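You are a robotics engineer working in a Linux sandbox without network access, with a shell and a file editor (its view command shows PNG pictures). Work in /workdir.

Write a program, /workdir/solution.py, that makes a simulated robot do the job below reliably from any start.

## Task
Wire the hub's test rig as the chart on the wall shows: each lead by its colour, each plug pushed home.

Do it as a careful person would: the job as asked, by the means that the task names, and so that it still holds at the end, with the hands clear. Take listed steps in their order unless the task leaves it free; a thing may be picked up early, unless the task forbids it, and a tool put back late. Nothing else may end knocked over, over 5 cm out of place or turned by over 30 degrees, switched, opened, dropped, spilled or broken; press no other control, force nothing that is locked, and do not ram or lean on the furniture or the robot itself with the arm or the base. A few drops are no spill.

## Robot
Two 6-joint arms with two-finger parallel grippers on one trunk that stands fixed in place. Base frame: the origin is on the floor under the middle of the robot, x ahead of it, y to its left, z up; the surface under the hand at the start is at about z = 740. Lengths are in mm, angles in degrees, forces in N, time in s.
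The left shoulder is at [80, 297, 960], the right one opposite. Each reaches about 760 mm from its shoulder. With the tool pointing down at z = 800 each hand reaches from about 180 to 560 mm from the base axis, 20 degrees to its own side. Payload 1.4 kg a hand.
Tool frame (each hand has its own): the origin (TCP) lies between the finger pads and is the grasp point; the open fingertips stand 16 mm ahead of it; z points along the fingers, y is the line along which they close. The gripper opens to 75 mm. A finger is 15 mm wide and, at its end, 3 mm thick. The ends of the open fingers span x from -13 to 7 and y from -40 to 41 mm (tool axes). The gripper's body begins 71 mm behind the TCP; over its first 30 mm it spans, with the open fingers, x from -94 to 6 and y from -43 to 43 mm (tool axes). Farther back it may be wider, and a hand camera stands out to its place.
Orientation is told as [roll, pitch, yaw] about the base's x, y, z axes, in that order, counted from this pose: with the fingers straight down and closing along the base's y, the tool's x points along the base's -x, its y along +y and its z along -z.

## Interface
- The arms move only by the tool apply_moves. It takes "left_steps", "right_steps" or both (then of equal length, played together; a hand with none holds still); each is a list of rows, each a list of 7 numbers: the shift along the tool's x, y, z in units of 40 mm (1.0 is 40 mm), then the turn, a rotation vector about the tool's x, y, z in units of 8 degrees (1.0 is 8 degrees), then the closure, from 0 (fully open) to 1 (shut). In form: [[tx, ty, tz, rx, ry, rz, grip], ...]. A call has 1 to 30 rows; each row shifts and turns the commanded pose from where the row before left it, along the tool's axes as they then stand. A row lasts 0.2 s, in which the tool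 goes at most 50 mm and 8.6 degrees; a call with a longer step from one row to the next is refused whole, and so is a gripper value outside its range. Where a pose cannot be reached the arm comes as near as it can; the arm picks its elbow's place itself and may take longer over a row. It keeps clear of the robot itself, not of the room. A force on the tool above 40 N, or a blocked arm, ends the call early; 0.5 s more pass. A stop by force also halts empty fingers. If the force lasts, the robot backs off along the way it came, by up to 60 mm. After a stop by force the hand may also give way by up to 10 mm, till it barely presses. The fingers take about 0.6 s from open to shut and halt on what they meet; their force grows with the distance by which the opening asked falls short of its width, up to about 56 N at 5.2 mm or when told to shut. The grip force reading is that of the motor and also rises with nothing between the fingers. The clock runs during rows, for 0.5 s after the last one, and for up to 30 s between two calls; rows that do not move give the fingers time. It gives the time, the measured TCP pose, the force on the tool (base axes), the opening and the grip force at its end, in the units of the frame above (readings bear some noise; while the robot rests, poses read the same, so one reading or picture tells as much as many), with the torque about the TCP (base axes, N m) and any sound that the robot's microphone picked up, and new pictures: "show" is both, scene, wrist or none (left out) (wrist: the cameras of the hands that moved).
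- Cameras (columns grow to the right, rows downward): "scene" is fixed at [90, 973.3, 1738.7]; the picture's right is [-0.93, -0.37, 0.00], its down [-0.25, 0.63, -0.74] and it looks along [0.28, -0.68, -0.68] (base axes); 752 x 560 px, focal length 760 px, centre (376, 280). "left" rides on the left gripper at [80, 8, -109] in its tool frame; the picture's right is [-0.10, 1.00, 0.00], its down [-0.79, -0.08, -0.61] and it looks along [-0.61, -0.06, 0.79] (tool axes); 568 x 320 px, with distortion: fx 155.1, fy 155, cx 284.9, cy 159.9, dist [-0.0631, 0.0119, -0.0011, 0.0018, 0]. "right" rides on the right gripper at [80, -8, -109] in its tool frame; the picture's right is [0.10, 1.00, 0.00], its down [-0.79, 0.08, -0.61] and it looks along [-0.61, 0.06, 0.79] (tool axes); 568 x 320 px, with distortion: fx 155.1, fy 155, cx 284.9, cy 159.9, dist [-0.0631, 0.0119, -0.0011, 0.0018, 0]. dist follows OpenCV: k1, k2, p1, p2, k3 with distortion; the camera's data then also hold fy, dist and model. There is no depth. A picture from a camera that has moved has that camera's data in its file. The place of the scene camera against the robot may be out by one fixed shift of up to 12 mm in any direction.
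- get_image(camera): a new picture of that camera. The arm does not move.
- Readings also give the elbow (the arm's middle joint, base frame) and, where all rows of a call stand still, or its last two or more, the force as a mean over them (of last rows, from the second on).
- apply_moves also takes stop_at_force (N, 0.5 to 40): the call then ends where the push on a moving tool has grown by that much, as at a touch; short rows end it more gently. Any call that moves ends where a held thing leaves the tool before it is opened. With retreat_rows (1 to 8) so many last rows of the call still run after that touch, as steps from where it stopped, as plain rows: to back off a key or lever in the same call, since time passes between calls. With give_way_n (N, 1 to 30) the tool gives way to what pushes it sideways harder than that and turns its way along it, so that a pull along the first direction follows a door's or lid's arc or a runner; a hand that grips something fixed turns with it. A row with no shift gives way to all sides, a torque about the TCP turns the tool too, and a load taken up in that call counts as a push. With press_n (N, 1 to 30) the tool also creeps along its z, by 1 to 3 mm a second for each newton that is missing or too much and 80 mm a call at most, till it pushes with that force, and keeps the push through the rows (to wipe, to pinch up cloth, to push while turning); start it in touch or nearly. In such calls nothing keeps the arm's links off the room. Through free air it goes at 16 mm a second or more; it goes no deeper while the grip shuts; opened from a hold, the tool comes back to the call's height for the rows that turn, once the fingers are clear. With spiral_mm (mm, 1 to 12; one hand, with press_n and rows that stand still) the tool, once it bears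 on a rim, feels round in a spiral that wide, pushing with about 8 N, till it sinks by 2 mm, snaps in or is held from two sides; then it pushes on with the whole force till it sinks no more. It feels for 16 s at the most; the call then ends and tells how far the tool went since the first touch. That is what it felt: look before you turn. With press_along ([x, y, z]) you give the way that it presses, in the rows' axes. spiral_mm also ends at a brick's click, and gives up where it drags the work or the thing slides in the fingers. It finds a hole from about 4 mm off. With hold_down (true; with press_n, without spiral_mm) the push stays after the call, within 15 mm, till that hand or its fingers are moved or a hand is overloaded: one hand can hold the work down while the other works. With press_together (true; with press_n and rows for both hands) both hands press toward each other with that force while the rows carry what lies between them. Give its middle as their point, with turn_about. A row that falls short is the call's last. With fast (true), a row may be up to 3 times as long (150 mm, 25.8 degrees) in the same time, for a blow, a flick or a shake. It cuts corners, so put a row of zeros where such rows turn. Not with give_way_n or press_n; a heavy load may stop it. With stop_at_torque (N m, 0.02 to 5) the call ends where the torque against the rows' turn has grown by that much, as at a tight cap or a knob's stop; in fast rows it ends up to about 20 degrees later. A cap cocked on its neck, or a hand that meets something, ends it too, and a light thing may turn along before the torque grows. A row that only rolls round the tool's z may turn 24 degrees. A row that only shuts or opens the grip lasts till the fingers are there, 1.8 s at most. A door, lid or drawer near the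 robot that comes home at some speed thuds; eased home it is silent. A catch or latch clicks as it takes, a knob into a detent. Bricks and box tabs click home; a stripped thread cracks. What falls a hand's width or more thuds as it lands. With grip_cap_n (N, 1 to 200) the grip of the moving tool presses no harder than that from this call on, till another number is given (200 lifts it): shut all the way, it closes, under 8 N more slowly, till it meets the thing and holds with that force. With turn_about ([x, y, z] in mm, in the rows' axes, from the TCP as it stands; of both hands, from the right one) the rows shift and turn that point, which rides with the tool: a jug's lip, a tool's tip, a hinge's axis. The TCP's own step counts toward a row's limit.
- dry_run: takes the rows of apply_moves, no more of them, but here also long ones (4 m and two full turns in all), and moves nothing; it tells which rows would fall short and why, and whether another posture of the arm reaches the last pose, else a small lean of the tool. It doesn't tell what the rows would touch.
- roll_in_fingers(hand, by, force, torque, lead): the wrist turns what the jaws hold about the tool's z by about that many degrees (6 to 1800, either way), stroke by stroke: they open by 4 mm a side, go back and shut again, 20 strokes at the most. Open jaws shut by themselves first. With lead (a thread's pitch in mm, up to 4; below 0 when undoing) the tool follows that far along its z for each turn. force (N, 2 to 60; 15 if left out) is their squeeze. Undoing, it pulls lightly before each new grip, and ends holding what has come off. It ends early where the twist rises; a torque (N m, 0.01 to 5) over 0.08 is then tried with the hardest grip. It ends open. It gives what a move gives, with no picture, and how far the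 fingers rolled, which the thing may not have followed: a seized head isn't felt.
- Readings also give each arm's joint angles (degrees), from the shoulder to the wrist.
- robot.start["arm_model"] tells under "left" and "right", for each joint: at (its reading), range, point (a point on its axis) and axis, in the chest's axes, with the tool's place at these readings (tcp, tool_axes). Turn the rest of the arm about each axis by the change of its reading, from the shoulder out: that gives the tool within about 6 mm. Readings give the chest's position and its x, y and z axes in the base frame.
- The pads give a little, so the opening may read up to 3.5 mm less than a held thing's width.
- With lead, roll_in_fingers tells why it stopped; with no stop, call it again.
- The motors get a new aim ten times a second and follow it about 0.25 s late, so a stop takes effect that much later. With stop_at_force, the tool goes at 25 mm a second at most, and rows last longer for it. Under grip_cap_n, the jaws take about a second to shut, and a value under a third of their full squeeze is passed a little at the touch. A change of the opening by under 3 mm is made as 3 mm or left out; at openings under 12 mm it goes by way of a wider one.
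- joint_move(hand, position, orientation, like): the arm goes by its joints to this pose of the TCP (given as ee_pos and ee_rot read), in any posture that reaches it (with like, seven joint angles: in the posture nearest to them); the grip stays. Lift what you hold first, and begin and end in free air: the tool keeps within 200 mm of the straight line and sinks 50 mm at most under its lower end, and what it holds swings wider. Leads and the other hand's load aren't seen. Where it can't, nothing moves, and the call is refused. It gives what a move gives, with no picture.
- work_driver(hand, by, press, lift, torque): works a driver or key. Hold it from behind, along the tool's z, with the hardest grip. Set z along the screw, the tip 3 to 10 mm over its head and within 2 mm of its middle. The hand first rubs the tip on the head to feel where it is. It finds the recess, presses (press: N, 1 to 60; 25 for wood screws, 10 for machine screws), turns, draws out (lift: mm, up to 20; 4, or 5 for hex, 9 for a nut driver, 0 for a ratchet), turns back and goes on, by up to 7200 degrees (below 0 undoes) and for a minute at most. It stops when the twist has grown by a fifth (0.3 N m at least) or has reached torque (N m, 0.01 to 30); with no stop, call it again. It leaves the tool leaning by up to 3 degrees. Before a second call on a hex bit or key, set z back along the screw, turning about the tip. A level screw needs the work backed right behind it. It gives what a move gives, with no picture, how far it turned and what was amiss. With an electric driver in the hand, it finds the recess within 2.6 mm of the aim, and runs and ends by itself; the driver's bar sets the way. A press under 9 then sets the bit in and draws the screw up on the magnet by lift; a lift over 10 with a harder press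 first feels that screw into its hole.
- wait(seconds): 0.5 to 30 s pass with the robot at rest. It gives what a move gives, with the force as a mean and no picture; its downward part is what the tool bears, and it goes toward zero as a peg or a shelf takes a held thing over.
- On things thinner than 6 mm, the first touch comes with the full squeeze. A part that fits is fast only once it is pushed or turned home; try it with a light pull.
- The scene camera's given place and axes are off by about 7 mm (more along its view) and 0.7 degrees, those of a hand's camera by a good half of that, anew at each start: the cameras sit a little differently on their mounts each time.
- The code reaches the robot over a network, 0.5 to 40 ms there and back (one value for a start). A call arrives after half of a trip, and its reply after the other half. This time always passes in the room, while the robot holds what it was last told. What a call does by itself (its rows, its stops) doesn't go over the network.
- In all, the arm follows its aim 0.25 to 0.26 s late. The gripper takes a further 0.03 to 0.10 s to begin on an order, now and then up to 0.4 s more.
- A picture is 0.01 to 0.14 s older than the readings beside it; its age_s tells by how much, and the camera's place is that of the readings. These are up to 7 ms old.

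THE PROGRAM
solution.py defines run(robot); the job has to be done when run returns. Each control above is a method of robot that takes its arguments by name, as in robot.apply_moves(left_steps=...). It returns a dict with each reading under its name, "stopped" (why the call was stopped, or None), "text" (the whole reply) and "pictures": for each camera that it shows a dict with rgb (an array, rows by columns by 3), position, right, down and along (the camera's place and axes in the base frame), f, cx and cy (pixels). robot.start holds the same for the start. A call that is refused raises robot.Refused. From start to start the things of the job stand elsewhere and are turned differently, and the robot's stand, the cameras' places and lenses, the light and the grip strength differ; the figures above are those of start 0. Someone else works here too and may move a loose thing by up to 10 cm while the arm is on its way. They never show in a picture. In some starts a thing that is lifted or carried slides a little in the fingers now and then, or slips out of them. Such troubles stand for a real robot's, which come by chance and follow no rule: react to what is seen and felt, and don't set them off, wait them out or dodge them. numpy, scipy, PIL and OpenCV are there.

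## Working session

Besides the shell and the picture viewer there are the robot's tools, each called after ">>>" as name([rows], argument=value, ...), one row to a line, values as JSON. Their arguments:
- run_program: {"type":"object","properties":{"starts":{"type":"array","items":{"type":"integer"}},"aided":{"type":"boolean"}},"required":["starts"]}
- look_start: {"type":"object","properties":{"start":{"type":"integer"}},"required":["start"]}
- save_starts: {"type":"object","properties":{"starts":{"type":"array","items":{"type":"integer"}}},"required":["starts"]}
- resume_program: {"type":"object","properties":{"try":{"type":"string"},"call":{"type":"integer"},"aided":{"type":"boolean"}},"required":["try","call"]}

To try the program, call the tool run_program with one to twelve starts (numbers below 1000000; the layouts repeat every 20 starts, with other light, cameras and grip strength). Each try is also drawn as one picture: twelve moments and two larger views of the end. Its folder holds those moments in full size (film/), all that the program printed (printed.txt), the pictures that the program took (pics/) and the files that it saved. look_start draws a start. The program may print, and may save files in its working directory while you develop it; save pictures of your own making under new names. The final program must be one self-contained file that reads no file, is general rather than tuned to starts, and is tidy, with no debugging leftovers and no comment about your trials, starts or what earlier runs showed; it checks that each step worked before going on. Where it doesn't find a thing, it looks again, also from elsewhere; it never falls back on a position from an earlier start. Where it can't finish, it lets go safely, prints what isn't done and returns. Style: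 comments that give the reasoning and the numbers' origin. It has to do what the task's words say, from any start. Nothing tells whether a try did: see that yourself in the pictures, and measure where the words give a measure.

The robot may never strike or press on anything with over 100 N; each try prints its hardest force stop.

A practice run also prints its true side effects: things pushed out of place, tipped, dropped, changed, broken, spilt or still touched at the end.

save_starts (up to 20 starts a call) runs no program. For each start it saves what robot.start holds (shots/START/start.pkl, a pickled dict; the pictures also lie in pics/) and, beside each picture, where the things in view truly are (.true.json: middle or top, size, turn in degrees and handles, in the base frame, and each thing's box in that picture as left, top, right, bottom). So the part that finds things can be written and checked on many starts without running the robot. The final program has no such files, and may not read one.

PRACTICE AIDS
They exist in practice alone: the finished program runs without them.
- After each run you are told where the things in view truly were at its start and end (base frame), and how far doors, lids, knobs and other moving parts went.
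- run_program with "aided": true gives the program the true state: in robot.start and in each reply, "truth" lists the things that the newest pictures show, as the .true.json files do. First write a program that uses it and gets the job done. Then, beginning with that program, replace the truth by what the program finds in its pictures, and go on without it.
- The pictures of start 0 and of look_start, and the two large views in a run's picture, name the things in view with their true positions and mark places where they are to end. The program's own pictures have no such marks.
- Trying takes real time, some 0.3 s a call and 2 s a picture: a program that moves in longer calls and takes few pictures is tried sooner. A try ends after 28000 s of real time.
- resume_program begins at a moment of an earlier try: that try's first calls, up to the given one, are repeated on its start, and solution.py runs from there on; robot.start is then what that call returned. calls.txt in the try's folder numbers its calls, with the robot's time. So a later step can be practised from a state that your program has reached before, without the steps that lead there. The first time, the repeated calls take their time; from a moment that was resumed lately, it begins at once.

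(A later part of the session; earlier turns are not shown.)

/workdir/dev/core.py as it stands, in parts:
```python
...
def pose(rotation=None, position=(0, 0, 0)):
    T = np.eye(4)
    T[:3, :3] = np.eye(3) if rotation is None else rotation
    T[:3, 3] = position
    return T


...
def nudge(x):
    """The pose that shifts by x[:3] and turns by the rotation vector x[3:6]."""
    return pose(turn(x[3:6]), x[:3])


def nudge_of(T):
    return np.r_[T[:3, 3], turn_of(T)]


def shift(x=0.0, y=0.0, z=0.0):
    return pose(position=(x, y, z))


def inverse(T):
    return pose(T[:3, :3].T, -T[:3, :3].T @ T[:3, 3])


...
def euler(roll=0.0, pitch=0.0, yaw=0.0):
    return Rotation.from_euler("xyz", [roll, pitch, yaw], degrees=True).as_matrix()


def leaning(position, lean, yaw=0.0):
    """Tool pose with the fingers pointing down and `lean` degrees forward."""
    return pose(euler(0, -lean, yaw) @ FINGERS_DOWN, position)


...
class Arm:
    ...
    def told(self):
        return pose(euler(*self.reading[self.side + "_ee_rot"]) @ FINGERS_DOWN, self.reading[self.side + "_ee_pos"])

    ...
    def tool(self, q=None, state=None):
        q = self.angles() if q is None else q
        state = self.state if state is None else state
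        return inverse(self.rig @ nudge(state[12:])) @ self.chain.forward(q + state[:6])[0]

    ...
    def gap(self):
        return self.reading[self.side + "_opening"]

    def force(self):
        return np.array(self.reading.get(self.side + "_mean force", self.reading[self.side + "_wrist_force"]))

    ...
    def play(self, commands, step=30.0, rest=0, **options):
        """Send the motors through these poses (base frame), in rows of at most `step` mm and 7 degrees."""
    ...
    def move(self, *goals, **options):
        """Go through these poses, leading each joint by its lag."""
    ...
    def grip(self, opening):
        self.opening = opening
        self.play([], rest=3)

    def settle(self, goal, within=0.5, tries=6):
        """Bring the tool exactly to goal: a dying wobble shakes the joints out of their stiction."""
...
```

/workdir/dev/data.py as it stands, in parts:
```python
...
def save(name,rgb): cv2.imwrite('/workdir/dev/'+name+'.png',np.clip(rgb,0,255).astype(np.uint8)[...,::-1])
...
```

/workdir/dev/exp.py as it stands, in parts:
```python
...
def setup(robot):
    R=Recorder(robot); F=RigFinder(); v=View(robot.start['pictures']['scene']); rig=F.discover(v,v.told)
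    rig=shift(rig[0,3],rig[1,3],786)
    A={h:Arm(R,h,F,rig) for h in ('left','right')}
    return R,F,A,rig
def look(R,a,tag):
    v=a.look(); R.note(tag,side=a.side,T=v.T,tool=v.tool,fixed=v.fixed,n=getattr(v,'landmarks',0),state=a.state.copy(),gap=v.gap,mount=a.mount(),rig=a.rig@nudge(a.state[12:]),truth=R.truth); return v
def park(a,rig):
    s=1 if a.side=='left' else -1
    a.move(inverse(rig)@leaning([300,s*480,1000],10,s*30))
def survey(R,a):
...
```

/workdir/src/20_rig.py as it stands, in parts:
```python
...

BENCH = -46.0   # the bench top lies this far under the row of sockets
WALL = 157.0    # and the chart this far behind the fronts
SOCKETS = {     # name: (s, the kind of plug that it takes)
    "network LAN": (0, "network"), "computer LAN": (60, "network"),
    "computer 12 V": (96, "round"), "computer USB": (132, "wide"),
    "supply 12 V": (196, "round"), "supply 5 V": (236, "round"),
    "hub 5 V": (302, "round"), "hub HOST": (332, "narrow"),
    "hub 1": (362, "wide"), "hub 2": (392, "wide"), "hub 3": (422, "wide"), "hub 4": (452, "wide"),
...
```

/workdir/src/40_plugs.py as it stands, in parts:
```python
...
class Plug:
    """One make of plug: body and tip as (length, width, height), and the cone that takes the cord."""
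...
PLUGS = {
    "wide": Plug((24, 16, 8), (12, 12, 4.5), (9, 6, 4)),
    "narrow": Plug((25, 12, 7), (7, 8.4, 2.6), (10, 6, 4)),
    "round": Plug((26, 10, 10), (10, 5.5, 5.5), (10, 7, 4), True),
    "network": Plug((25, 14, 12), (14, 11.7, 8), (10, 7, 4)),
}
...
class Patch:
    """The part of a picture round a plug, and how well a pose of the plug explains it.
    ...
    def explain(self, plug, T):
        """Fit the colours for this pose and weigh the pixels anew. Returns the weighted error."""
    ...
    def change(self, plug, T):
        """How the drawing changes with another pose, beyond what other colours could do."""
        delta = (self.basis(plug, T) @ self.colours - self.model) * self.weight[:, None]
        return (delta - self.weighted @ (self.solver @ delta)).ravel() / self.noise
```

```bash
cd /workdir; cat src/30_arm.py src/40_plugs.py
```

```text
# ------------------------------------------------------------------ the arms

JOINTS = [0, 1, 3, 4, 5, 6]   # of the seven angles that are told, the third is a dummy

# A finger's cross sections in the tool frame, measured from its outline in the
# hand cameras: z, x of its far edge, x of its near edge, thickness at each.
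FINGER = [(16, -7.2, 6.2, 2.5, 3.1), (-13, -27.3, 7.6, 4.0, 7.4), (-35, -40.1, 7.6, 8.0, 16.5),
          (-71, -94.0, 7.6, 10.0, 30.0)]


def finger_pieces(gap, sections=3):
    """Both fingers as convex pieces of eight corners each."""
    pieces = []
    for side in (1, -1):
        rings = [[(far, side * (gap / 2 + 0.7), z), (near, side * (gap / 2 + 0.7), z),
                  (near, side * (gap / 2 + thick), z), (far, side * (gap / 2 + thin), z)]
                 for z, far, near, thin, thick in FINGER[:sections]]
        pieces += [np.array(a + b) for a, b in zip(rings, rings[1:])]
    return pieces


def finger_outline(view, gap, mount):
    """Points on the fingers' outline (tool frame) and its outward direction in the picture."""
    points, outward = [], []
    for piece in finger_pieces(gap):
        pixels = view.project(piece, mount)
        hull = cv2.convexHull(pixels.astype(np.float32), returnPoints=False)[:, 0]
        for a, b in zip(hull, np.roll(hull, -1)):
            if piece[a, 2] != piece[b, 2] or piece[a, 2] == FINGER[0][0]:   # no cut between two pieces
                along = pixels[b] - pixels[a]
                count = max(1, int(np.linalg.norm(along) / 3))
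                points += [piece[a] + (piece[b] - piece[a]) * (k + 0.5) / count for k in range(count)]
                outward += [np.array([along[1], -along[0]]) / np.linalg.norm(along)] * count
    return np.array(points), np.array(outward)


class Chain:
    """An arm's kinematics as the motors see it, in the base frame."""

    def __init__(self, start, side):
        model = start["arm_model"][side]
        chest = pose(np.array(start["chest axes"], float).T, start["chest position"])
        self.zero = np.array(model["at"])[JOINTS]
        self.limits = np.array(model["range"])[JOINTS]
        self.points = carry(chest, np.array(model["point"])[JOINTS])
        axes = np.array(model["axis"])[JOINTS] @ chest[:3, :3].T
        self.axes = axes / np.linalg.norm(axes, axis=1, keepdims=True)
        self.tool = chest @ pose(Rotation.from_matrix(np.array(model["tool_axes"]).T).as_matrix(), model["tcp"])

    def forward(self, q):
        """The tool's pose, and its Jacobian in mm and degrees for each degree."""
        T, axes, points = np.eye(4), [], []
        for axis, point, angle in zip(self.axes, self.points, q - self.zero):
            axes.append(T[:3, :3] @ axis)
            points.append(carry(T, point))
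            R = turn(axis * angle)
            T = T @ pose(R, point - R @ point)
        T = T @ self.tool
        return T, np.vstack([np.radians(np.cross(axes, T[:3, 3] - np.array(points))).T, np.transpose(axes)])

    def solve(self, goal, q):
        """Joint angles near q that put the tool at goal, or None."""
        q = np.array(q, float)
        for _ in range(40):
            T, J = self.forward(q)
            error = np.r_[goal[:3, 3] - T[:3, 3], turn_of(goal[:3, :3] @ T[:3, :3].T)]
            if np.abs(error).max() < 0.01:
                return q
            step = np.linalg.lstsq(J, error, rcond=None)[0]
            q += step / max(1, np.abs(step).max() / 15)
        return None


class Arm:
    """One arm with its hand camera. Poses going in and out are true poses in the rig frame.

    The motors' readings are off by some degrees, so a Kalman filter keeps
    estimating 18 numbers from each picture of the rig: the joints' offsets,
    the camera's seat on the hand and the rig's place before the robot.
    """

    # How far a joint's command must lead it before it moves (measured on slow sweeps).
    LAG = np.array([0.3, 0.85, 0.45, 0.7, 0.4, 0.4])

    def __init__(self, robot, side, finder, rig):
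        self.robot, self.side, self.finder = robot, side, finder
        self.chain = Chain(robot.start, side)
        self.reading = robot.start
        self.command = self.told()
        self.opening = 75.0
        self.seat = inverse(self.told()) @ View(robot.start["pictures"][side]).told
        self.rig = rig
        self.state = np.zeros(18)
        self.doubt = np.diag(np.r_[1, 1, 1, 3, 1, 4, 4, 4, 4, 0.4, 0.4, 0.4, 15, 15, 8, 0.3, 0.3, 1] ** 2)
        self.last_look = self.angles()

    # --- where the hand is

    def told(self):
        return pose(euler(*self.reading[self.side + "_ee_rot"]) @ FINGERS_DOWN, self.reading[self.side + "_ee_pos"])

    def angles(self):
        """The motors' angles; the pose is told more finely than they are."""
        coarse = np.array(self.reading[self.side + "_joint angles"])[JOINTS]
        fine = self.chain.solve(self.told(), coarse)
        return coarse if fine is None else fine

    def tool(self, q=None, state=None):
        q = self.angles() if q is None else q
        state = self.state if state is None else state
        return inverse(self.rig @ nudge(state[12:])) @ self.chain.forward(q + state[:6])[0]

    def mount(self, state=None):
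        return self.seat @ nudge((self.state if state is None else state)[6:12])

    def angles_for(self, goal, near=None):
        near = self.angles() if near is None else near
        q = self.chain.solve(self.rig @ nudge(self.state[12:]) @ goal, near + self.state[:6])
        return None if q is None else q - self.state[:6]

    def gap(self):
        return self.reading[self.side + "_opening"]

    def force(self):
        return np.array(self.reading.get(self.side + "_mean force", self.reading[self.side + "_wrist_force"]))

    def look(self):
        """Take a picture and learn from it. Its `fixed` tells whether the rig was seen."""
        view = View(self.robot.get_image(camera=self.side)["pictures"][self.side])
        q = self.angles()
        # Play and sag in the joints change with every move, the more the longer it is.
        wander = 0.1 + 0.008 * np.minimum(np.abs(q - self.last_look), 30)
        self.doubt[:6, :6] += np.diag(wander ** 2)
        self.last_look = q
        for _ in range(2):
            guess = self.tool(q) @ self.mount()
            H = np.transpose([nudge_of(inverse(guess) @ self.tool(q, x) @ self.mount(x)) / 0.01
                              for x in self.state + 0.01 * np.eye(18)])
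            expected = H @ self.doubt @ H.T
            view.T = guess
            information = self.finder.locate(view, expected)
            view.fixed = information is not None
            if not view.fixed:
                break
            correction = nudge_of(inverse(guess) @ view.T)
            linear = np.abs(correction[3:]).max() < 1   # a longer step has to be taken again from where it ends
            self.learn(H, correction, information if linear else np.zeros((6, 6)))
            if linear:
                break
        view.tool = view.T @ inverse(self.mount())
        view.gap = self.gap()
        return view

    def learn(self, H, correction, information):
        """Kalman update: a fit with this information has moved H @ state by `correction`."""
        expected = H @ self.doubt @ H.T
        gain = self.doubt @ H.T @ np.linalg.inv(expected)
        self.state = self.state + gain @ correction
        doubt = self.doubt - gain @ (expected - np.linalg.inv(np.linalg.inv(expected) + information)) @ gain.T
        self.doubt = (doubt + doubt.T) / 2

    def find_fingers(self, groups):
        """Learn the camera's seat from the fingers' outline. Each group holds views with one opening.

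        The fingers are darker than nearly all that passes behind them, so the
        brightest value of each pixel leaves them alone on a light ground.
        """
        view = groups[0][0]
        images = [blur(np.max([v.grey for v in group], 0), 0.7) for group in groups]
        gaps = [group[0].gap for group in groups]
        H = np.eye(18)[6:12]
        whiten = np.linalg.inv(np.linalg.cholesky(H @ self.doubt @ H.T))
        start = self.mount()

        def contrast(offset):
            total = 0.0
            for image, (points, outward) in zip(images, outlines):
                pixels = view.project(points, start @ nudge(offset))[None]
                total += (view.sample(image, pixels + 1.5 * outward) - view.sample(image, pixels - 1.5 * outward)).sum()
            return total

        outlines = [finger_outline(view, gap, start) for gap in gaps]
        grid = np.arange(-12.0, 12.1, 1.5)
        x = max((np.array([a, b, c, 0, 0, 0]) for a in grid for b in grid for c in (-7, 0, 7)), key=contrast)
        for reach in (4, 3, 2, 2):
            steps = np.arange(-reach, reach + 0.01, 0.25)
            edges = []
            for image, gap in zip(images, gaps):
                points, outward = finger_outline(view, gap, start @ nudge(x))
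                pixels = view.project(points, start @ nudge(x))
                profile = view.sample(image, pixels[:, None] + outward[:, None] * steps[:, None])
                rise = np.gradient(cv2.GaussianBlur(profile, (9, 1), 2), axis=1)
                edges.append((points, outward, pixels + outward * steps[rise.argmax(1), None]))
            points, outward, pixels = (np.concatenate(part) for part in zip(*edges))

            def misfit(x):
                return np.r_[((view.project(points, start @ nudge(x)) - pixels) * outward).sum(1) / 0.5, whiten @ x]

            fit = least_squares(misfit, x, loss="soft_l1")
            x = fit.x
        if np.median(np.abs(fit.fun[:-6])) > 1:
            return False
        self.learn(H, x, fit.jac[:-6].T @ fit.jac[:-6])
        return True

    # --- moving

    def play(self, commands, step=30.0, rest=0, **options):
        """Send the motors through these poses (base frame), in rows of at most `step` mm and 7 degrees."""
        rows = []
        closure = float(np.clip(1 - self.opening / 75, 0, 1))
        for goal in commands:
            way, spin = goal[:3, 3] - self.command[:3, 3], turn_of(inverse(self.command) @ goal)
            count = int(max(1, np.ceil(np.linalg.norm(way) / step), np.ceil(np.linalg.norm(spin) / 7)))
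            for k in range(count):
                axes = self.command[:3, :3] @ turn(spin * k / count)
                rows.append(np.r_[axes.T @ way / count / 40, spin / count / 8, closure].tolist())
            self.command = goal
        rows += [[0.0] * 6 + [closure]] * rest
        for first in range(0, len(rows), 30):
            self.reading = self.robot.apply_moves(**{self.side + "_steps": rows[first:first + 30]}, **options)
            if self.reading["stopped"]:
                self.command = self.told()
                return False
        return True

    def play_angles(self, postures, **options):
        return self.play([self.chain.forward(q)[0] for q in postures], **options)

    def move(self, *goals, **options):
        """Go through these poses, leading each joint by its lag."""
        q, postures = self.angles(), []
        for goal in goals:
            aim = self.angles_for(goal, q)
            if aim is None:
                return False
            postures.append(aim + self.LAG * np.clip((aim - q) / 0.3, -1, 1))
            q = aim
        return self.play_angles(postures, **options)

    def grip(self, opening):
        self.opening = opening
        self.play([], rest=3)

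    def settle(self, goal, within=0.5, tries=6):
        """Bring the tool exactly to goal: a dying wobble shakes the joints out of their stiction."""
        aim = self.angles_for(goal)
        wobble = np.array([0.8, 2.0, -2.0, 1.6, 1.2, 1.2])
        centre = aim.copy()
        for k in range(tries):
            size = 1 if k == 0 else 0.8
            self.play_angles([centre + size * wobble * (-1) ** i * (1 - i / 20) for i in range(21)], step=48)
            if np.linalg.norm(self.tool()[:3, 3] - goal[:3, 3]) < within:
                return True
            centre += (aim - self.angles()) / (k + 1.3)
        return False


# ----------------------------------------------------------------- the plugs
# A plug's frame has its origin in the middle of the shoulder where the metal
# tip leaves the body, x towards the tip and z up as the plug lies.


class Plug:
    """One make of plug: body and tip as (length, width, height), and the cone that takes the cord."""

    def __init__(self, body, tip, cone, round_=False):
        self.body, self.tip, self.cone, self.round = body, tip, cone, round_
        length, wide, narrow = cone
        self.parts = [prism(0, tip[0], tip[1:], tip[1:], round_),
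                      prism(-body[0], 0, body[1:], body[1:], round_),
                      prism(-body[0] - length, -body[0], (narrow, narrow), (wide, wide), True)]


def prism(back, front, back_size, front_size, round_):
    """The faces of a box or cone along x, as quadrilaterals with their outward normals."""
    if round_:
        angles = np.arange(10) * np.pi / 5
        ring = 0.51 * np.c_[np.cos(angles), np.sin(angles)]
    else:
        ring = 0.5 * np.array([(1, 1), (-1, 1), (-1, -1), (1, -1)])
    n = len(ring)
    a, b = np.c_[np.full(n, back), ring * back_size], np.c_[np.full(n, front), ring * front_size]
    faces = [(a[k], a[(k + 1) % n], b[(k + 1) % n], b[k]) for k in range(n)]
    for k in range(n // 2 - 1):
        corners = [k, k + 1, n - 2 - k, n - 1 - k]
        faces += [b[corners], a[corners[::-1]]]
    faces = np.array(faces)
    normals = np.cross(faces[:, 2] - faces[:, 0], faces[:, 3] - faces[:, 1])
    return faces, normals / np.linalg.norm(normals, axis=1, keepdims=True)


PLUGS = {
    "wide": Plug((24, 16, 8), (12, 12, 4.5), (9, 6, 4)),
    "narrow": Plug((25, 12, 7), (7, 8.4, 2.6), (10, 6, 4)),
    "round": Plug((26, 10, 10), (10, 5.5, 5.5), (10, 7, 4), True),
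    "network": Plug((25, 14, 12), (14, 11.7, 8), (10, 7, 4)),
}


def edge_ramps(corners, pixels):
    """For polygons (..., corner, 2), clockwise on the screen: how much of each pixel lies within each edge."""
    along = np.roll(corners, -1, axis=-2) - corners
    inward = np.stack([along[..., 1], -along[..., 0]], -1) / (np.linalg.norm(along, axis=-1, keepdims=True) + 1e-9)
    depth = inward.astype(np.float32) @ pixels.T - (inward * corners).sum(-1, keepdims=True).astype(np.float32)
    return np.clip(depth + 0.5, 0, 1)


class Patch:
    """The part of a picture round a plug, and how well a pose of the plug explains it.

    The plug is drawn as layers whose colours are left free (so light and
    reflections need not be known); the best colours follow by least squares.
    """

    def __init__(self, view, plug, T, margin=6):
        self.view = view
        outline = view.project(carry(T, np.concatenate([faces.reshape(-1, 3) for faces, _ in plug.parts])))
        self.low = np.maximum(np.floor(outline.min(0)).astype(int) - margin, 0)
        high = np.minimum(np.ceil(outline.max(0)).astype(int) + margin + 1, view.grey.shape[::-1])
        self.usable = bool(np.all(high - self.low > 2 * margin) and np.all(high - self.low < 200))
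        if not self.usable:
            return
        self.shape = tuple((high - self.low)[::-1])
        self.pixels = np.stack(np.meshgrid(*map(np.arange, self.shape[::-1])), -1).reshape(-1, 2).astype(np.float32)
        self.image = blur(view.rgb[self.low[1]:high[1], self.low[0]:high[0]], 0.5).reshape(-1, 3)
        self.fingers = np.zeros(len(self.pixels), np.float32)
        for piece in finger_pieces(view.gap, 4):
            hull = cv2.convexHull(view.project(carry(view.tool, piece)).astype(np.float32), clockwise=True)[:, 0]
            self.fingers = np.maximum(self.fingers, edge_ramps(hull - self.low, self.pixels).min(0))
        cover = 1 - self.layers(plug, T)[:, :, -1]
        distance = cv2.distanceTransform((cover < 0.5).astype(np.uint8), cv2.DIST_L2, 3).ravel()
        hidden = cv2.dilate(self.fingers.reshape(self.shape), np.ones((3, 3))).ravel()
        self.used = np.flatnonzero((distance <= margin) & (hidden < 0.5))
        self.usable = len(self.used) > 100
        self.weight = np.ones(len(self.used), np.float32)
        self.place = (self.pixels[self.used] - self.pixels[self.used].mean(0)) / 20 if self.usable else None

    def layers(self, plug, T):
        """Cover and shading of tip, body and cone, and what is left of the background."""
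        eye = carry(inverse(T), self.view.T[:3, 3])
        free = np.ones(len(self.pixels), np.float32)
        drawn = np.zeros((3, 4, len(self.pixels)), np.float32)
        order = (0, 1, 2) if eye[0] > 0 else (2, 1, 0) if eye[0] < -plug.body[0] else (1, 0, 2)
        for k in order:
            faces, normals = plug.parts[k]
            facing = ((eye - faces[:, 0]) * normals).sum(1) > 0
            ramps = edge_ramps(self.view.project(carry(T, faces[facing])) - self.low, self.pixels)
            cover = np.maximum(ramps[:, 0] + ramps[:, 2] - 1, 0) * np.maximum(ramps[:, 1] + ramps[:, 3] - 1, 0)
            drawn[k] = np.c_[np.ones(facing.sum()), normals[facing]].T.astype(np.float32) @ cover * free
            free = np.maximum(free - drawn[k, 0], 0)
        stack = np.vstack([drawn[0, [0, 2]], drawn[1], drawn[2, [0, 2, 3]], free])
        return blur(np.ascontiguousarray(stack.T).reshape(*self.shape, -1), 0.85)

    def basis(self, plug, T):
        layers = self.layers(plug, T)
        free = layers[:, :, -1]
        shade = [(free * blur(1 - free, sigma)).ravel()[self.used] for sigma in (2.0, 4.5)]   # its shadow
        layers = layers.reshape(len(self.pixels), -1)[self.used]
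        return np.c_[layers, layers[:, -1:] * self.place, np.transpose(shade)]

    def explain(self, plug, T):
        """Fit the colours for this pose and weigh the pixels anew. Returns the weighted error."""
        basis, image = self.basis(plug, T), self.image[self.used]
        for _ in range(2):
            weighted = basis * self.weight[:, None]
            self.solver = np.linalg.inv(weighted.T @ weighted + 0.03 * np.eye(basis.shape[1])) @ weighted.T
            self.colours = self.solver @ (image * self.weight[:, None])
            error = image - basis @ self.colours
            size = np.linalg.norm(error, axis=1)
            self.noise = max(1.5 * np.median(size), 4.0)
            self.weight = 1 / np.sqrt(1 + (size / (2 * self.noise)) ** 2)
        self.weighted, self.model = weighted, basis @ self.colours
        return (error * self.weight[:, None]).ravel() / self.noise

    def change(self, plug, T):
        """How the drawing changes with another pose, beyond what other colours could do."""
        delta = (self.basis(plug, T) @ self.colours - self.model) * self.weight[:, None]
        return (delta - self.weighted @ (self.solver @ delta)).ravel() / self.noise
```

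```bash
cd /workdir; cat dev/exp.py dev/rec.py dev/data.py dev/fitp.py dev/mont.py dev/build.sh; cat solution.py
```

```text
from core import *
from rec import Recorder
import sys
def setup(robot):
    R=Recorder(robot); F=RigFinder(); v=View(robot.start['pictures']['scene']); rig=F.discover(v,v.told)
    rig=shift(rig[0,3],rig[1,3],786)
    A={h:Arm(R,h,F,rig) for h in ('left','right')}
    return R,F,A,rig
def look(R,a,tag):
    v=a.look(); R.note(tag,side=a.side,T=v.T,tool=v.tool,fixed=v.fixed,n=getattr(v,'landmarks',0),state=a.state.copy(),gap=v.gap,mount=a.mount(),rig=a.rig@nudge(a.state[12:]),truth=R.truth); return v
def park(a,rig):
    s=1 if a.side=='left' else -1
    a.move(inverse(rig)@leaning([300,s*480,1000],10,s*30))
def survey(R,a):
    ss=(200,330,100,20) if a.side=='left' else (400,300,520,620)
    G=[]
    for op,P in ((75,zip(ss,(-140,-110,-110,-140),(120,80,130,70),(25,35,15,35),(0,-15,10,0))),(20,zip(ss[2::-1],(-110,-110,-140),(130,80,120),(15,35,25),(10,-15,0)))):
        a.grip(op); g=[]
        for s,x,z,l,yw in P:
            a.move(leaning([x,-s,z],l,yw)); g.append(look(R,a,'survey'))
        G.append(g)
    print('fingers',a.find_fingers(G),a.state)
def true_plugs(R,a,rig=None):
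    rig=a.rig@nudge(a.state[12:]) if rig is None else rig
    return [(t['name'],np.array(t['centre'])-rig[:3,3],t['yaw']+90) for t in R.truth if 'plug' in t['name']]
import pickle, numpy as np
class Recorder:
    def __init__(s,robot):
        s._r=robot; s.start=robot.start; s.Refused=robot.Refused; s.log=[('start',{},robot.start,None)]; s.notes=[]; s.truth=robot.start.get('truth')
    def __getattr__(s,name):
        def f(**kw):
            r=getattr(s._r,name)(**kw); s.log.append((name,kw,r,None))
            if r.get('truth'): s.truth=r['truth']
            return r
        return f
    def note(s,tag,**kw): s.notes.append((len(s.log)-1,tag,kw))
    def save(s): pickle.dump(s.log,open('log.pkl','wb')); pickle.dump(s.notes,open('notes.pkl','wb'))
np.set_printoptions(precision=2,suppress=True,linewidth=190)
import sys; sys.path.insert(0,'/workdir/dev')
from drv import *
np.set_printoptions(precision=2,suppress=True,linewidth=190)
def shots(run,cams=('left','right'),skip0=True):
    out=[]
    for i,(n,kw,r,cmd) in enumerate(pickle.load(open(f'/workdir/runs/{run}/log.pkl','rb'))):
        if i==0 and skip0: continue
        for c,p in r.get('pictures',{}).items():
            if c in cams:
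                k=Cam(p); k.name=c; k.i=i; k.r=r; k.run=run; out.append(k)
    return out
def rect(c,X,ys,zs,interp=cv2.INTER_CUBIC,img=None):
    Y,Z=np.meshgrid(ys,zs); uv=c.proj(np.stack([np.full_like(Y,X),Y,Z],-1)).astype(np.float32)
    return cv2.remap(c.rgb if img is None else img,uv[...,0],uv[...,1],interp)
def save(name,rgb): cv2.imwrite('/workdir/dev/'+name+'.png',np.clip(rgb,0,255).astype(np.uint8)[...,::-1])
import core as C
def views(run,tags=None):
    L=pickle.load(open(f'/workdir/runs/{run}/log.pkl','rb')); N=pickle.load(open(f'/workdir/runs/{run}/notes.pkl','rb')); out=[]
    for i,t,k in N:
        if 'T' in k and 'side' in k and (tags is None or t in tags):
            v=C.View(L[i][2]['pictures'][k['side']]); v.__dict__.update(k); v.tag=t; v.i=i; out.append(v)
    return out
def crop(v,P,w=84,h=56,sc=3.4,img=None):
    u=v.project(P); return cv2.resize(cv2.getRectSubPix(v.rgb if img is None else img,(w,h),tuple(map(float,u)))[::-1,::-1],None,fx=sc,fy=sc,interpolation=cv2.INTER_CUBIC)
def grid(ims,cols):
    ims=list(ims)
    while len(ims)%cols: ims.append(0*ims[0])
    return np.vstack([np.hstack(ims[i:i+cols]) for i in range(0,len(ims),cols)])
from data import *
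import time
V=[v for v in views('007_start10') if v.tag!='survey']+views('007_start10',['survey'])
tr=[t for t in V[0].truth if 'plug' in t['name']]
def mk(kind,x):
    r=kind=='round'
    return C.Plug((x[0],x[1],x[1] if r else x[2]),(x[3],x[4],x[4] if r else x[5]),x[6:9],r)
ims=[]
for t in [tr[i] for i in (1,3,7,8,9,4,5)]:
    kind=t['name'].split()[1]; p0=C.PLUGS[kind]; x=np.r_[p0.body,p0.tip,p0.cone].astype(float); x0=x.copy()
    T=C.pose(C.euler(0,0,t['yaw']+90),np.array(t['centre'])-[491,387,786])@C.shift(t['size'][2]/2-p0.tip[0])
    vs=sorted([v for v in V if v.fixed and v.inside(v.project(T[:3,3]),8)],key=lambda v:np.linalg.norm(v.T[:3,3]-T[:3,3]))[:10]
    t0=time.time()
    for it in range(14):
        pl=mk(kind,x)
        if it%3==0: P=[p for p in (C.Patch(v,pl,T,8 if it<6 else 6) for v in vs) if p.usable]
        r=np.concatenate([p.explain(pl,T) for p in P]); J=[]
        for j in range(6): d=np.eye(6)[j]*(.2 if j<3 else .5); J.append(np.concatenate([p.change(pl,T@C.nudge(d)) for p in P])/d[j])
        for j in range(9): d=np.eye(9)[j]*.2; J.append(np.concatenate([p.change(mk(kind,x+d),T) for p in P])/.2 if it>4 else 0*r)
        J=np.array(J).T; w=np.r_[0,0,0,1,1,0,np.ones(9)*.3]
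        dx=np.linalg.solve(J.T@J+np.diag(w+1e-3),J.T@r-w*np.r_[np.zeros(6),x-x0])*1.3; T=T@C.nudge(dx[:6]); x+=dx[6:]
    c=C.carry(T,[x[3]-t['size'][2]/2,0,0])
    print(t['name'],x,C.nudge_of(T),'rig at',np.array(t['centre'])-c,'noise',np.array([p.noise for p in P]).round(0),round(time.time()-t0))
    for p in P[1:8:3]:
        for src in (p.image[p.used],p.model):
            im=np.zeros((len(p.pixels),3),np.float32); im[p.used]=src; im=im.reshape(*p.shape,3)[::-1,::-1]; s=200/max(p.shape)
            im=cv2.resize(im,None,fx=s,fy=s); ims.append(cv2.copyMakeBorder(im,0,200-im.shape[0],0,200-im.shape[1],0))
save('a',grid(ims,6))
import sys,cv2,numpy as np
# usage: mont.py out scale cols [crop x0,y0,x1,y1 | -] [flip 0/1] files...
out,sc,cols,crop,flip=sys.argv[1],float(sys.argv[2]),int(sys.argv[3]),sys.argv[4],int(sys.argv[5])
ims=[]
for f in sys.argv[6:]:
    im=cv2.imread(f)
    if crop!='-':
        x0,y0,x1,y1=map(int,crop.split(',')); im=im[y0:y1,x0:x1]
    if flip: im=im[::-1,::-1]
    im=cv2.resize(np.ascontiguousarray(im),None,fx=sc,fy=sc,interpolation=cv2.INTER_CUBIC if sc>=1 else cv2.INTER_AREA)
    cv2.putText(im,f.split('/')[-1][:-4],(3,12),0,0.45,(0,255,255),1)
    ims.append(im)
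h=max(i.shape[0] for i in ims); w=max(i.shape[1] for i in ims)
ims=[cv2.copyMakeBorder(i,0,h-i.shape[0],0,w-i.shape[1],0) for i in ims]
while len(ims)%cols: ims.append(np.zeros_like(ims[0]))
cv2.imwrite(out,np.vstack([np.hstack(ims[i:i+cols]) for i in range(0,len(ims),cols)]))
#!/bin/bash
cd /workdir; cat src/[0-9]*.py > dev/core.py
import sys; sys.path.insert(0,'/workdir/dev')
from exp import *
def run(robot):
    R,F,A,rig=setup(robot); sys.stdout=open('out.txt','w')
    try:
        park(A['right'],rig); a=A['left']; survey(R,a)
        for n,p,yaw in true_plugs(R,a)[1::2]+true_plugs(R,a)[4:5]:
            for dx,dy,z,l,yw in ((70,0,-18,30,0),(85,0,0,20,0),(60,45,-15,32,0),(60,-45,-15,32,0),(0,0,20,35,0)):
                a.move(leaning([min(p[0]+dx,-45),p[1]+dy,z],l,yw)); v=look(R,a,n); print(n,p,yaw,v.fixed)
        a.move(leaning([-150,-100,100],20))
    finally: R.save(); sys.stdout.flush()
```

View /workdir/start0/pics/000_scene.png

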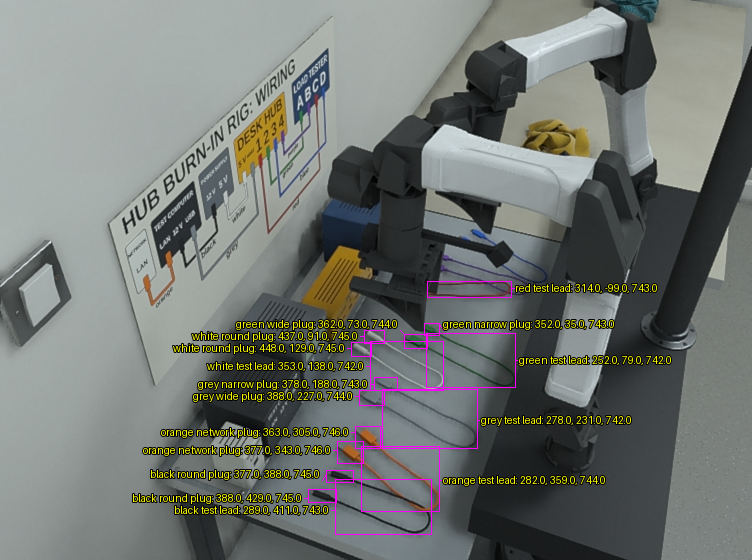

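```bash
cd /workdir; ls runs/007_start10 runs/007_start10/pics | head -70; cat runs/007_start10/out.txt | head -20; python dev/mont.py dev/a.png 1.2 2 - 1 $(ls runs/007_start10/pics/*_left.png | sed -n '2p;3p;9p;10p;14p;20p')
```

```text
runs/007_start10:
calls.txt
film
film.png
log.pkl
notes.pkl
out.txt
pics
printed.txt
solution.py

runs/007_start10/pics:
000_left.json
000_left.png
000_right.json
000_right.png
000_scene.json
000_scene.png
005_left.json
005_left.png
007_left.json
007_left.png
010_left.json
010_left.png
012_left.json
012_left.png
015_left.json
015_left.png
018_left.json
018_left.png
020_left.json
020_left.png
022_left.json
022_left.png
025_left.json
025_left.png
027_left.json
027_left.png
029_left.json
029_left.png
031_left.json
031_left.png
034_left.json
034_left.png
036_left.json
036_left.png
038_left.json
038_left.png
040_left.json
040_left.png
043_left.json
043_left.png
045_left.json
045_left.png
047_left.json
047_left.png
049_left.json
049_left.png
052_left.json
052_left.png
054_left.json
054_left.png
056_left.json
056_left.png
058_left.json
058_left.png
061_left.json
061_left.png
063_left.json
063_left.png
fingers True [  0.35  -0.14   0.52   1.42   1.06  -1.51   8.5   -0.03   1.91  -0.45   0.8    0.02 -10.05   6.2    0.15  -0.19   0.31   0.  ]
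black round plug [-188.94  -52.19  -41.15] -37.0 True
black round plug [-188.94  -52.19  -41.15] -37.0 True
black round plug [-188.94  -52.19  -41.15] -37.0 True
black round plug [-188.94  -52.19  -41.15] -37.0 True
black round plug [-188.94  -52.19  -41.15] -37.0 True
orange network plug [-150.94 -150.19  -40.15] 9.0 True
orange network plug [-150.94 -150.19  -40.15] 9.0 True
orange network plug [-150.94 -150.19  -40.15] 9.0 True
orange network plug [-150.94 -150.19  -40.15] 9.0 True
orange network plug [-150.94 -150.19  -40.15] 9.0 True
grey narrow plug [-107.94 -233.19  -43.15] -1.0 True
grey narrow plug [-107.94 -233.19  -43.15] -1.0 True
grey narrow plug [-107.94 -233.19  -43.15] -1.0 True
grey narrow plug [-107.94 -233.19  -43.15] -1.0 True
grey narrow plug [-107.94 -233.19  -43.15] -1.0 True
white round plug [-132.94 -337.19  -41.15] -9.0 True
white round plug [-132.94 -337.19  -41.15] -9.0 True
white round plug [-132.94 -337.19  -41.15] -9.0 True
white round plug [-132.94 -337.19  -41.15] -9.0 True
```

View /workdir/dev/a.png

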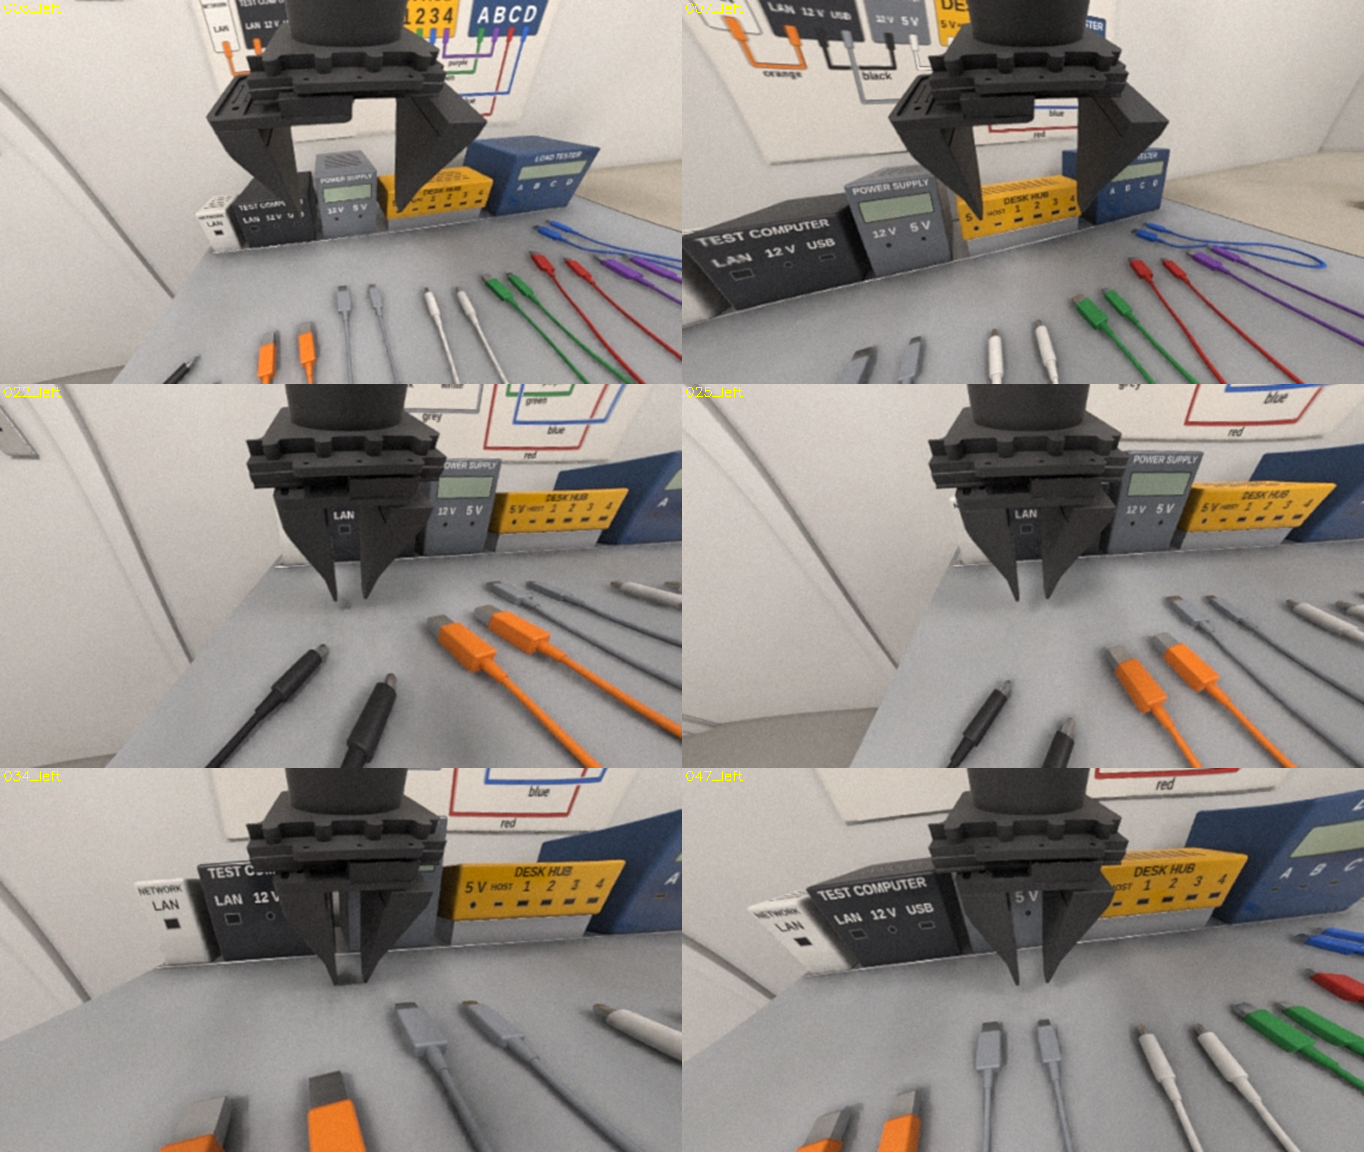

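```bash
cd /workdir; python - <<'E'
import re
s=open('src/20_rig.py').read(); s=s.replace("BENCH = -46.0","BENCH = -48.0"); open('src/20_rig.py','w').write(s)
s=open('src/40_plugs.py').read()
a=s.index("PLUGS = {"); b=s.index("def edge_ramps")
s=s[:a]+'''PLUGS = {
    "wide": Plug((25.5, 15.6, 7.6), (7.7, 12, 4.5), (12, 7.5, 4.2)),
    "narrow": Plug((25.5, 12.2, 6.3), (4.8, 8.3, 2.6), (12, 6.3, 4.2)),
    "round": Plug((25.7, 9.6, 9.6), (8, 4.6, 4.6), (12, 7.5, 4.2), True),
    "network": Plug((25.5, 13.7, 10.5), (10.4, 12.4, 7.2), (12, 7.5, 4.2)),
}


'''+s[b:]
s+='''def fit_plug(views, plug, T, belief, rounds=8):
    """The pose near T that explains the views best, and its covariance; belief(T) adds whitened misfits."""
    steps = np.diag([0.2, 0.2, 0.2, 0.5, 0.5, 0.5])
    for k in range(rounds):
        if k % 3 == 0:
            patches = [p for p in (Patch(view, plug, T, 8 if k == 0 else 6) for view in views) if p.usable]
        misfit = np.concatenate([p.explain(plug, T) / 2 for p in patches] + [-belief(T)])
        J = np.transpose([np.concatenate([p.change(plug, T @ nudge(d)) / 2 for p in patches]
                                         + [belief(T @ nudge(d)) - belief(T)]) / d.sum() for d in steps])
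        doubt = np.linalg.inv(J.T @ J)
        step = doubt @ J.T @ misfit
        T = T @ nudge(1.3 * step)
        if np.abs(step / steps.diagonal()).max() < 0.1:
            break
    return T, doubt, patches


def near(guess, sigmas):
    return lambda T: nudge_of(inverse(guess) @ T) / np.array(sigmas, float)


'''
open('src/40_plugs.py','w').write(s)
E
dev/build.sh; cat >> dev/exp.py <<'E'
import copy
def truth_plug(R,a,name,k=0):
    t=[t for t in R.truth if t['name']==name][k]; kind=name.split()[1]; pl=PLUGS[kind]
    rig=a.rig@nudge(a.state[12:])
    T=pose(euler(0,0,t['yaw']+90),np.array(t['centre'])-rig[:3,3])@shift(t['size'][2]/2-pl.tip[0]); T[2,3]=BENCH+pl.body[2]/2
    return pl,T
def inhand(v):
    w=copy.copy(v); w.T=inverse(v.tool)@v.T; w.tool=np.eye(4); return w
def tp(R,name): return [(t['centre'],t['yaw']+90,t.get('tilt')) for t in R.truth if t['name']==name]
def rep(a,tag):
    r=a.reading; print(tag,'t',r['time'],'tool',nudge_of(a.tool()@inverse(leaning([0,0,0],40))),'cmd-told',a.command[:3,3]-a.told()[:3,3],'F',a.force(),'gap',a.gap(),r[a.side+'_grip_force'],r['stopped'],[ (k,r[k]) for k in r if 'sound' in k])
E
sed -i 's/,786)/,788)/' dev/exp.py
cat > solution.py <<'E'
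import sys; sys.path.insert(0,'/workdir/dev')
from exp import *
def run(robot):
    R,F,A,rig=setup(robot); sys.stdout=open('out.txt','w')
    try:
        park(A['right'],rig); a=A['left']; survey(R,a)
        for name,k,sock in (('white round plug',0,'supply 5 V'),('green wide plug',0,'hub 2'),('orange network plug',1,'computer LAN')):
            pl,T=truth_plug(R,a,name,k); print(name,nudge_of(T),tp(R,name))
            hold=leaning([-25,0,17.2-pl.body[2]/2],40)
            a.grip(pl.body[1]+14); V=[]
            for d in ((25,25,30),(25,-25,30),(0,0,25)):
                a.move(T@shift(*d)@hold); V.append(look(R,a,'hover'))
            T,cov,P=fit_plug(V,pl,T,near(T,[6,6,.7,2,2,6]),12); print('fit',nudge_of(T),np.sqrt(cov.diagonal()))
            a.settle(T@shift(z=12)@hold); V.append(look(R,a,'above')); rep(a,'above')
            a.move(T@hold); rep(a,'down'); v=look(R,a,'down'); print('goal',(T@hold)[:3,3],'is',v.tool[:3,3])
            a.grip(0); rep(a,'shut'); a.grip(0); rep(a,'shut'); v=look(R,a,'shut'); H=inverse(v.tool)@T
            print('H',nudge_of(hold@H))
            a.move(T@shift(z=25)@hold); rep(a,'lift'); v=look(R,a,'lift')
            H[1,3]=0
            H,cov,P=fit_plug([inhand(v)],pl,H,near(H,[1.5,1.5,1.5,2,4,2])); print('inhand',nudge_of(hold@H),np.sqrt(cov.diagonal()))
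            S=shift(0,-SOCKETS[sock][0],0)
            a.move(T@shift(z=55)@hold,S@shift(-45)@inverse(H)); v=look(R,a,'far')
            H2,cov,P=fit_plug([inhand(v)],pl,H,near(H,[1.5,1.5,1.5,2,4,2])); print('inhand',nudge_of(hold@H2),np.sqrt(cov.diagonal()))
            G=S@shift(-pl.tip[0]-4)@inverse(H)
            a.move(S@shift(-pl.tip[0]-10)@inverse(H)); v=look(R,a,'near'); print('plug',nudge_of(inverse(S)@v.tool@H))
            for _ in range(2):
                a.settle(G); v=look(R,a,'near'); print('plug',nudge_of(inverse(S)@v.tool@H)); rep(a,'near')
            for i in range(14):
                a.play([shift(2.5)@a.command],rest=2); rep(a,'push'); v=look(R,a,'push'); print('   plug',nudge_of(inverse(S)@v.tool@H),tp(R,name))
                if 'click' in a.reading['text']: print(a.reading['text'])
                if a.reading['stopped']: break
            a.play([a.told()],rest=2); rep(a,'relax')
            a.grip(pl.body[1]+8); rep(a,'open'); look(R,a,'open')
            a.move(shift(-10,0,30)@a.tool()); look(R,a,'after'); print(tp(R,name))
        a.move(leaning([-150,-100,100],20))
    finally: R.save(); sys.stdout.flush()
E
```

```text
(no output)
```

>>> run_program(starts=[10], aided=true)

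```text
start 10: the program ran to its end; ended at 332 s after 227 calls; force stops 1, the hardest at 40 N; side effects: none; picture: runs/008_start10/film.png
truly, at the start (base frame, mm): black test lead middle [228.0, 408.0, 742.0]; black round plug middle [316.0, 368.0, 745.0], turned -127.0 degrees; black round plug middle [292.0, 336.0, 745.0], turned -127.0 degrees; orange test lead middle [233.0, 243.0, 742.0]; orange network plug middle [324.0, 277.0, 746.0], turned -81.0 degrees; orange network plug middle [330.0, 238.0, 746.0], turned -81.0 degrees; grey test lead middle [266.0, 177.0, 742.0]; grey wide plug middle [375.0, 195.0, 744.0], turned -91.0 degrees; grey narrow plug middle [373.0, 155.0, 743.0], turned -91.0 degrees; white test lead middle [258.0, 85.0, 742.0]; white round plug middle [354.0, 91.0, 745.0], turned -99.0 degrees; white round plug middle [348.0, 51.0, 745.0], turned -99.0 degrees; green test lead middle [249.0, -18.0, 743.0]; green wide plug middle [358.0, -1.0, 744.0], turned -83.0 degrees; green narrow plug middle [356.0, -33.0, 743.0], turned -91.0 degrees; red test lead middle [272.0, -73.0, 742.0]
truly, at the end (base frame, mm): black test lead middle [227.0, 390.0, 742.0]; black round plug middle [288.0, 322.0, 745.0], turned -154.0 degrees; black round plug middle [261.0, 296.0, 745.0], turned -149.0 degrees; orange test lead middle [285.0, 305.0, 744.0]; orange network plug middle [317.0, 218.0, 746.0], turned -169.0 degrees; orange network plug middle [339.0, 235.0, 747.0], turned -117.0 degrees; grey test lead middle [266.0, 175.0, 742.0]; grey wide plug middle [374.0, 194.0, 744.0], turned -87.0 degrees; grey narrow plug middle [373.0, 155.0, 743.0], turned -91.0 degrees; white test lead middle [339.0, 149.0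, 744.0]; white round plug middle [453.0, 150.0, 745.0], turned -100.0 degrees; white round plug middle [361.0, 42.0, 745.0], turned -159.0 degrees; green test lead middle [348.0, 30.0, 744.0]; green wide plug middle [460.0, -12.0, 744.0], turned -121.0 degrees; green narrow plug middle [397.0, -69.0, 743.0], turned -132.0 degrees; red test lead middle [272.0, -73.0, 742.0]
```

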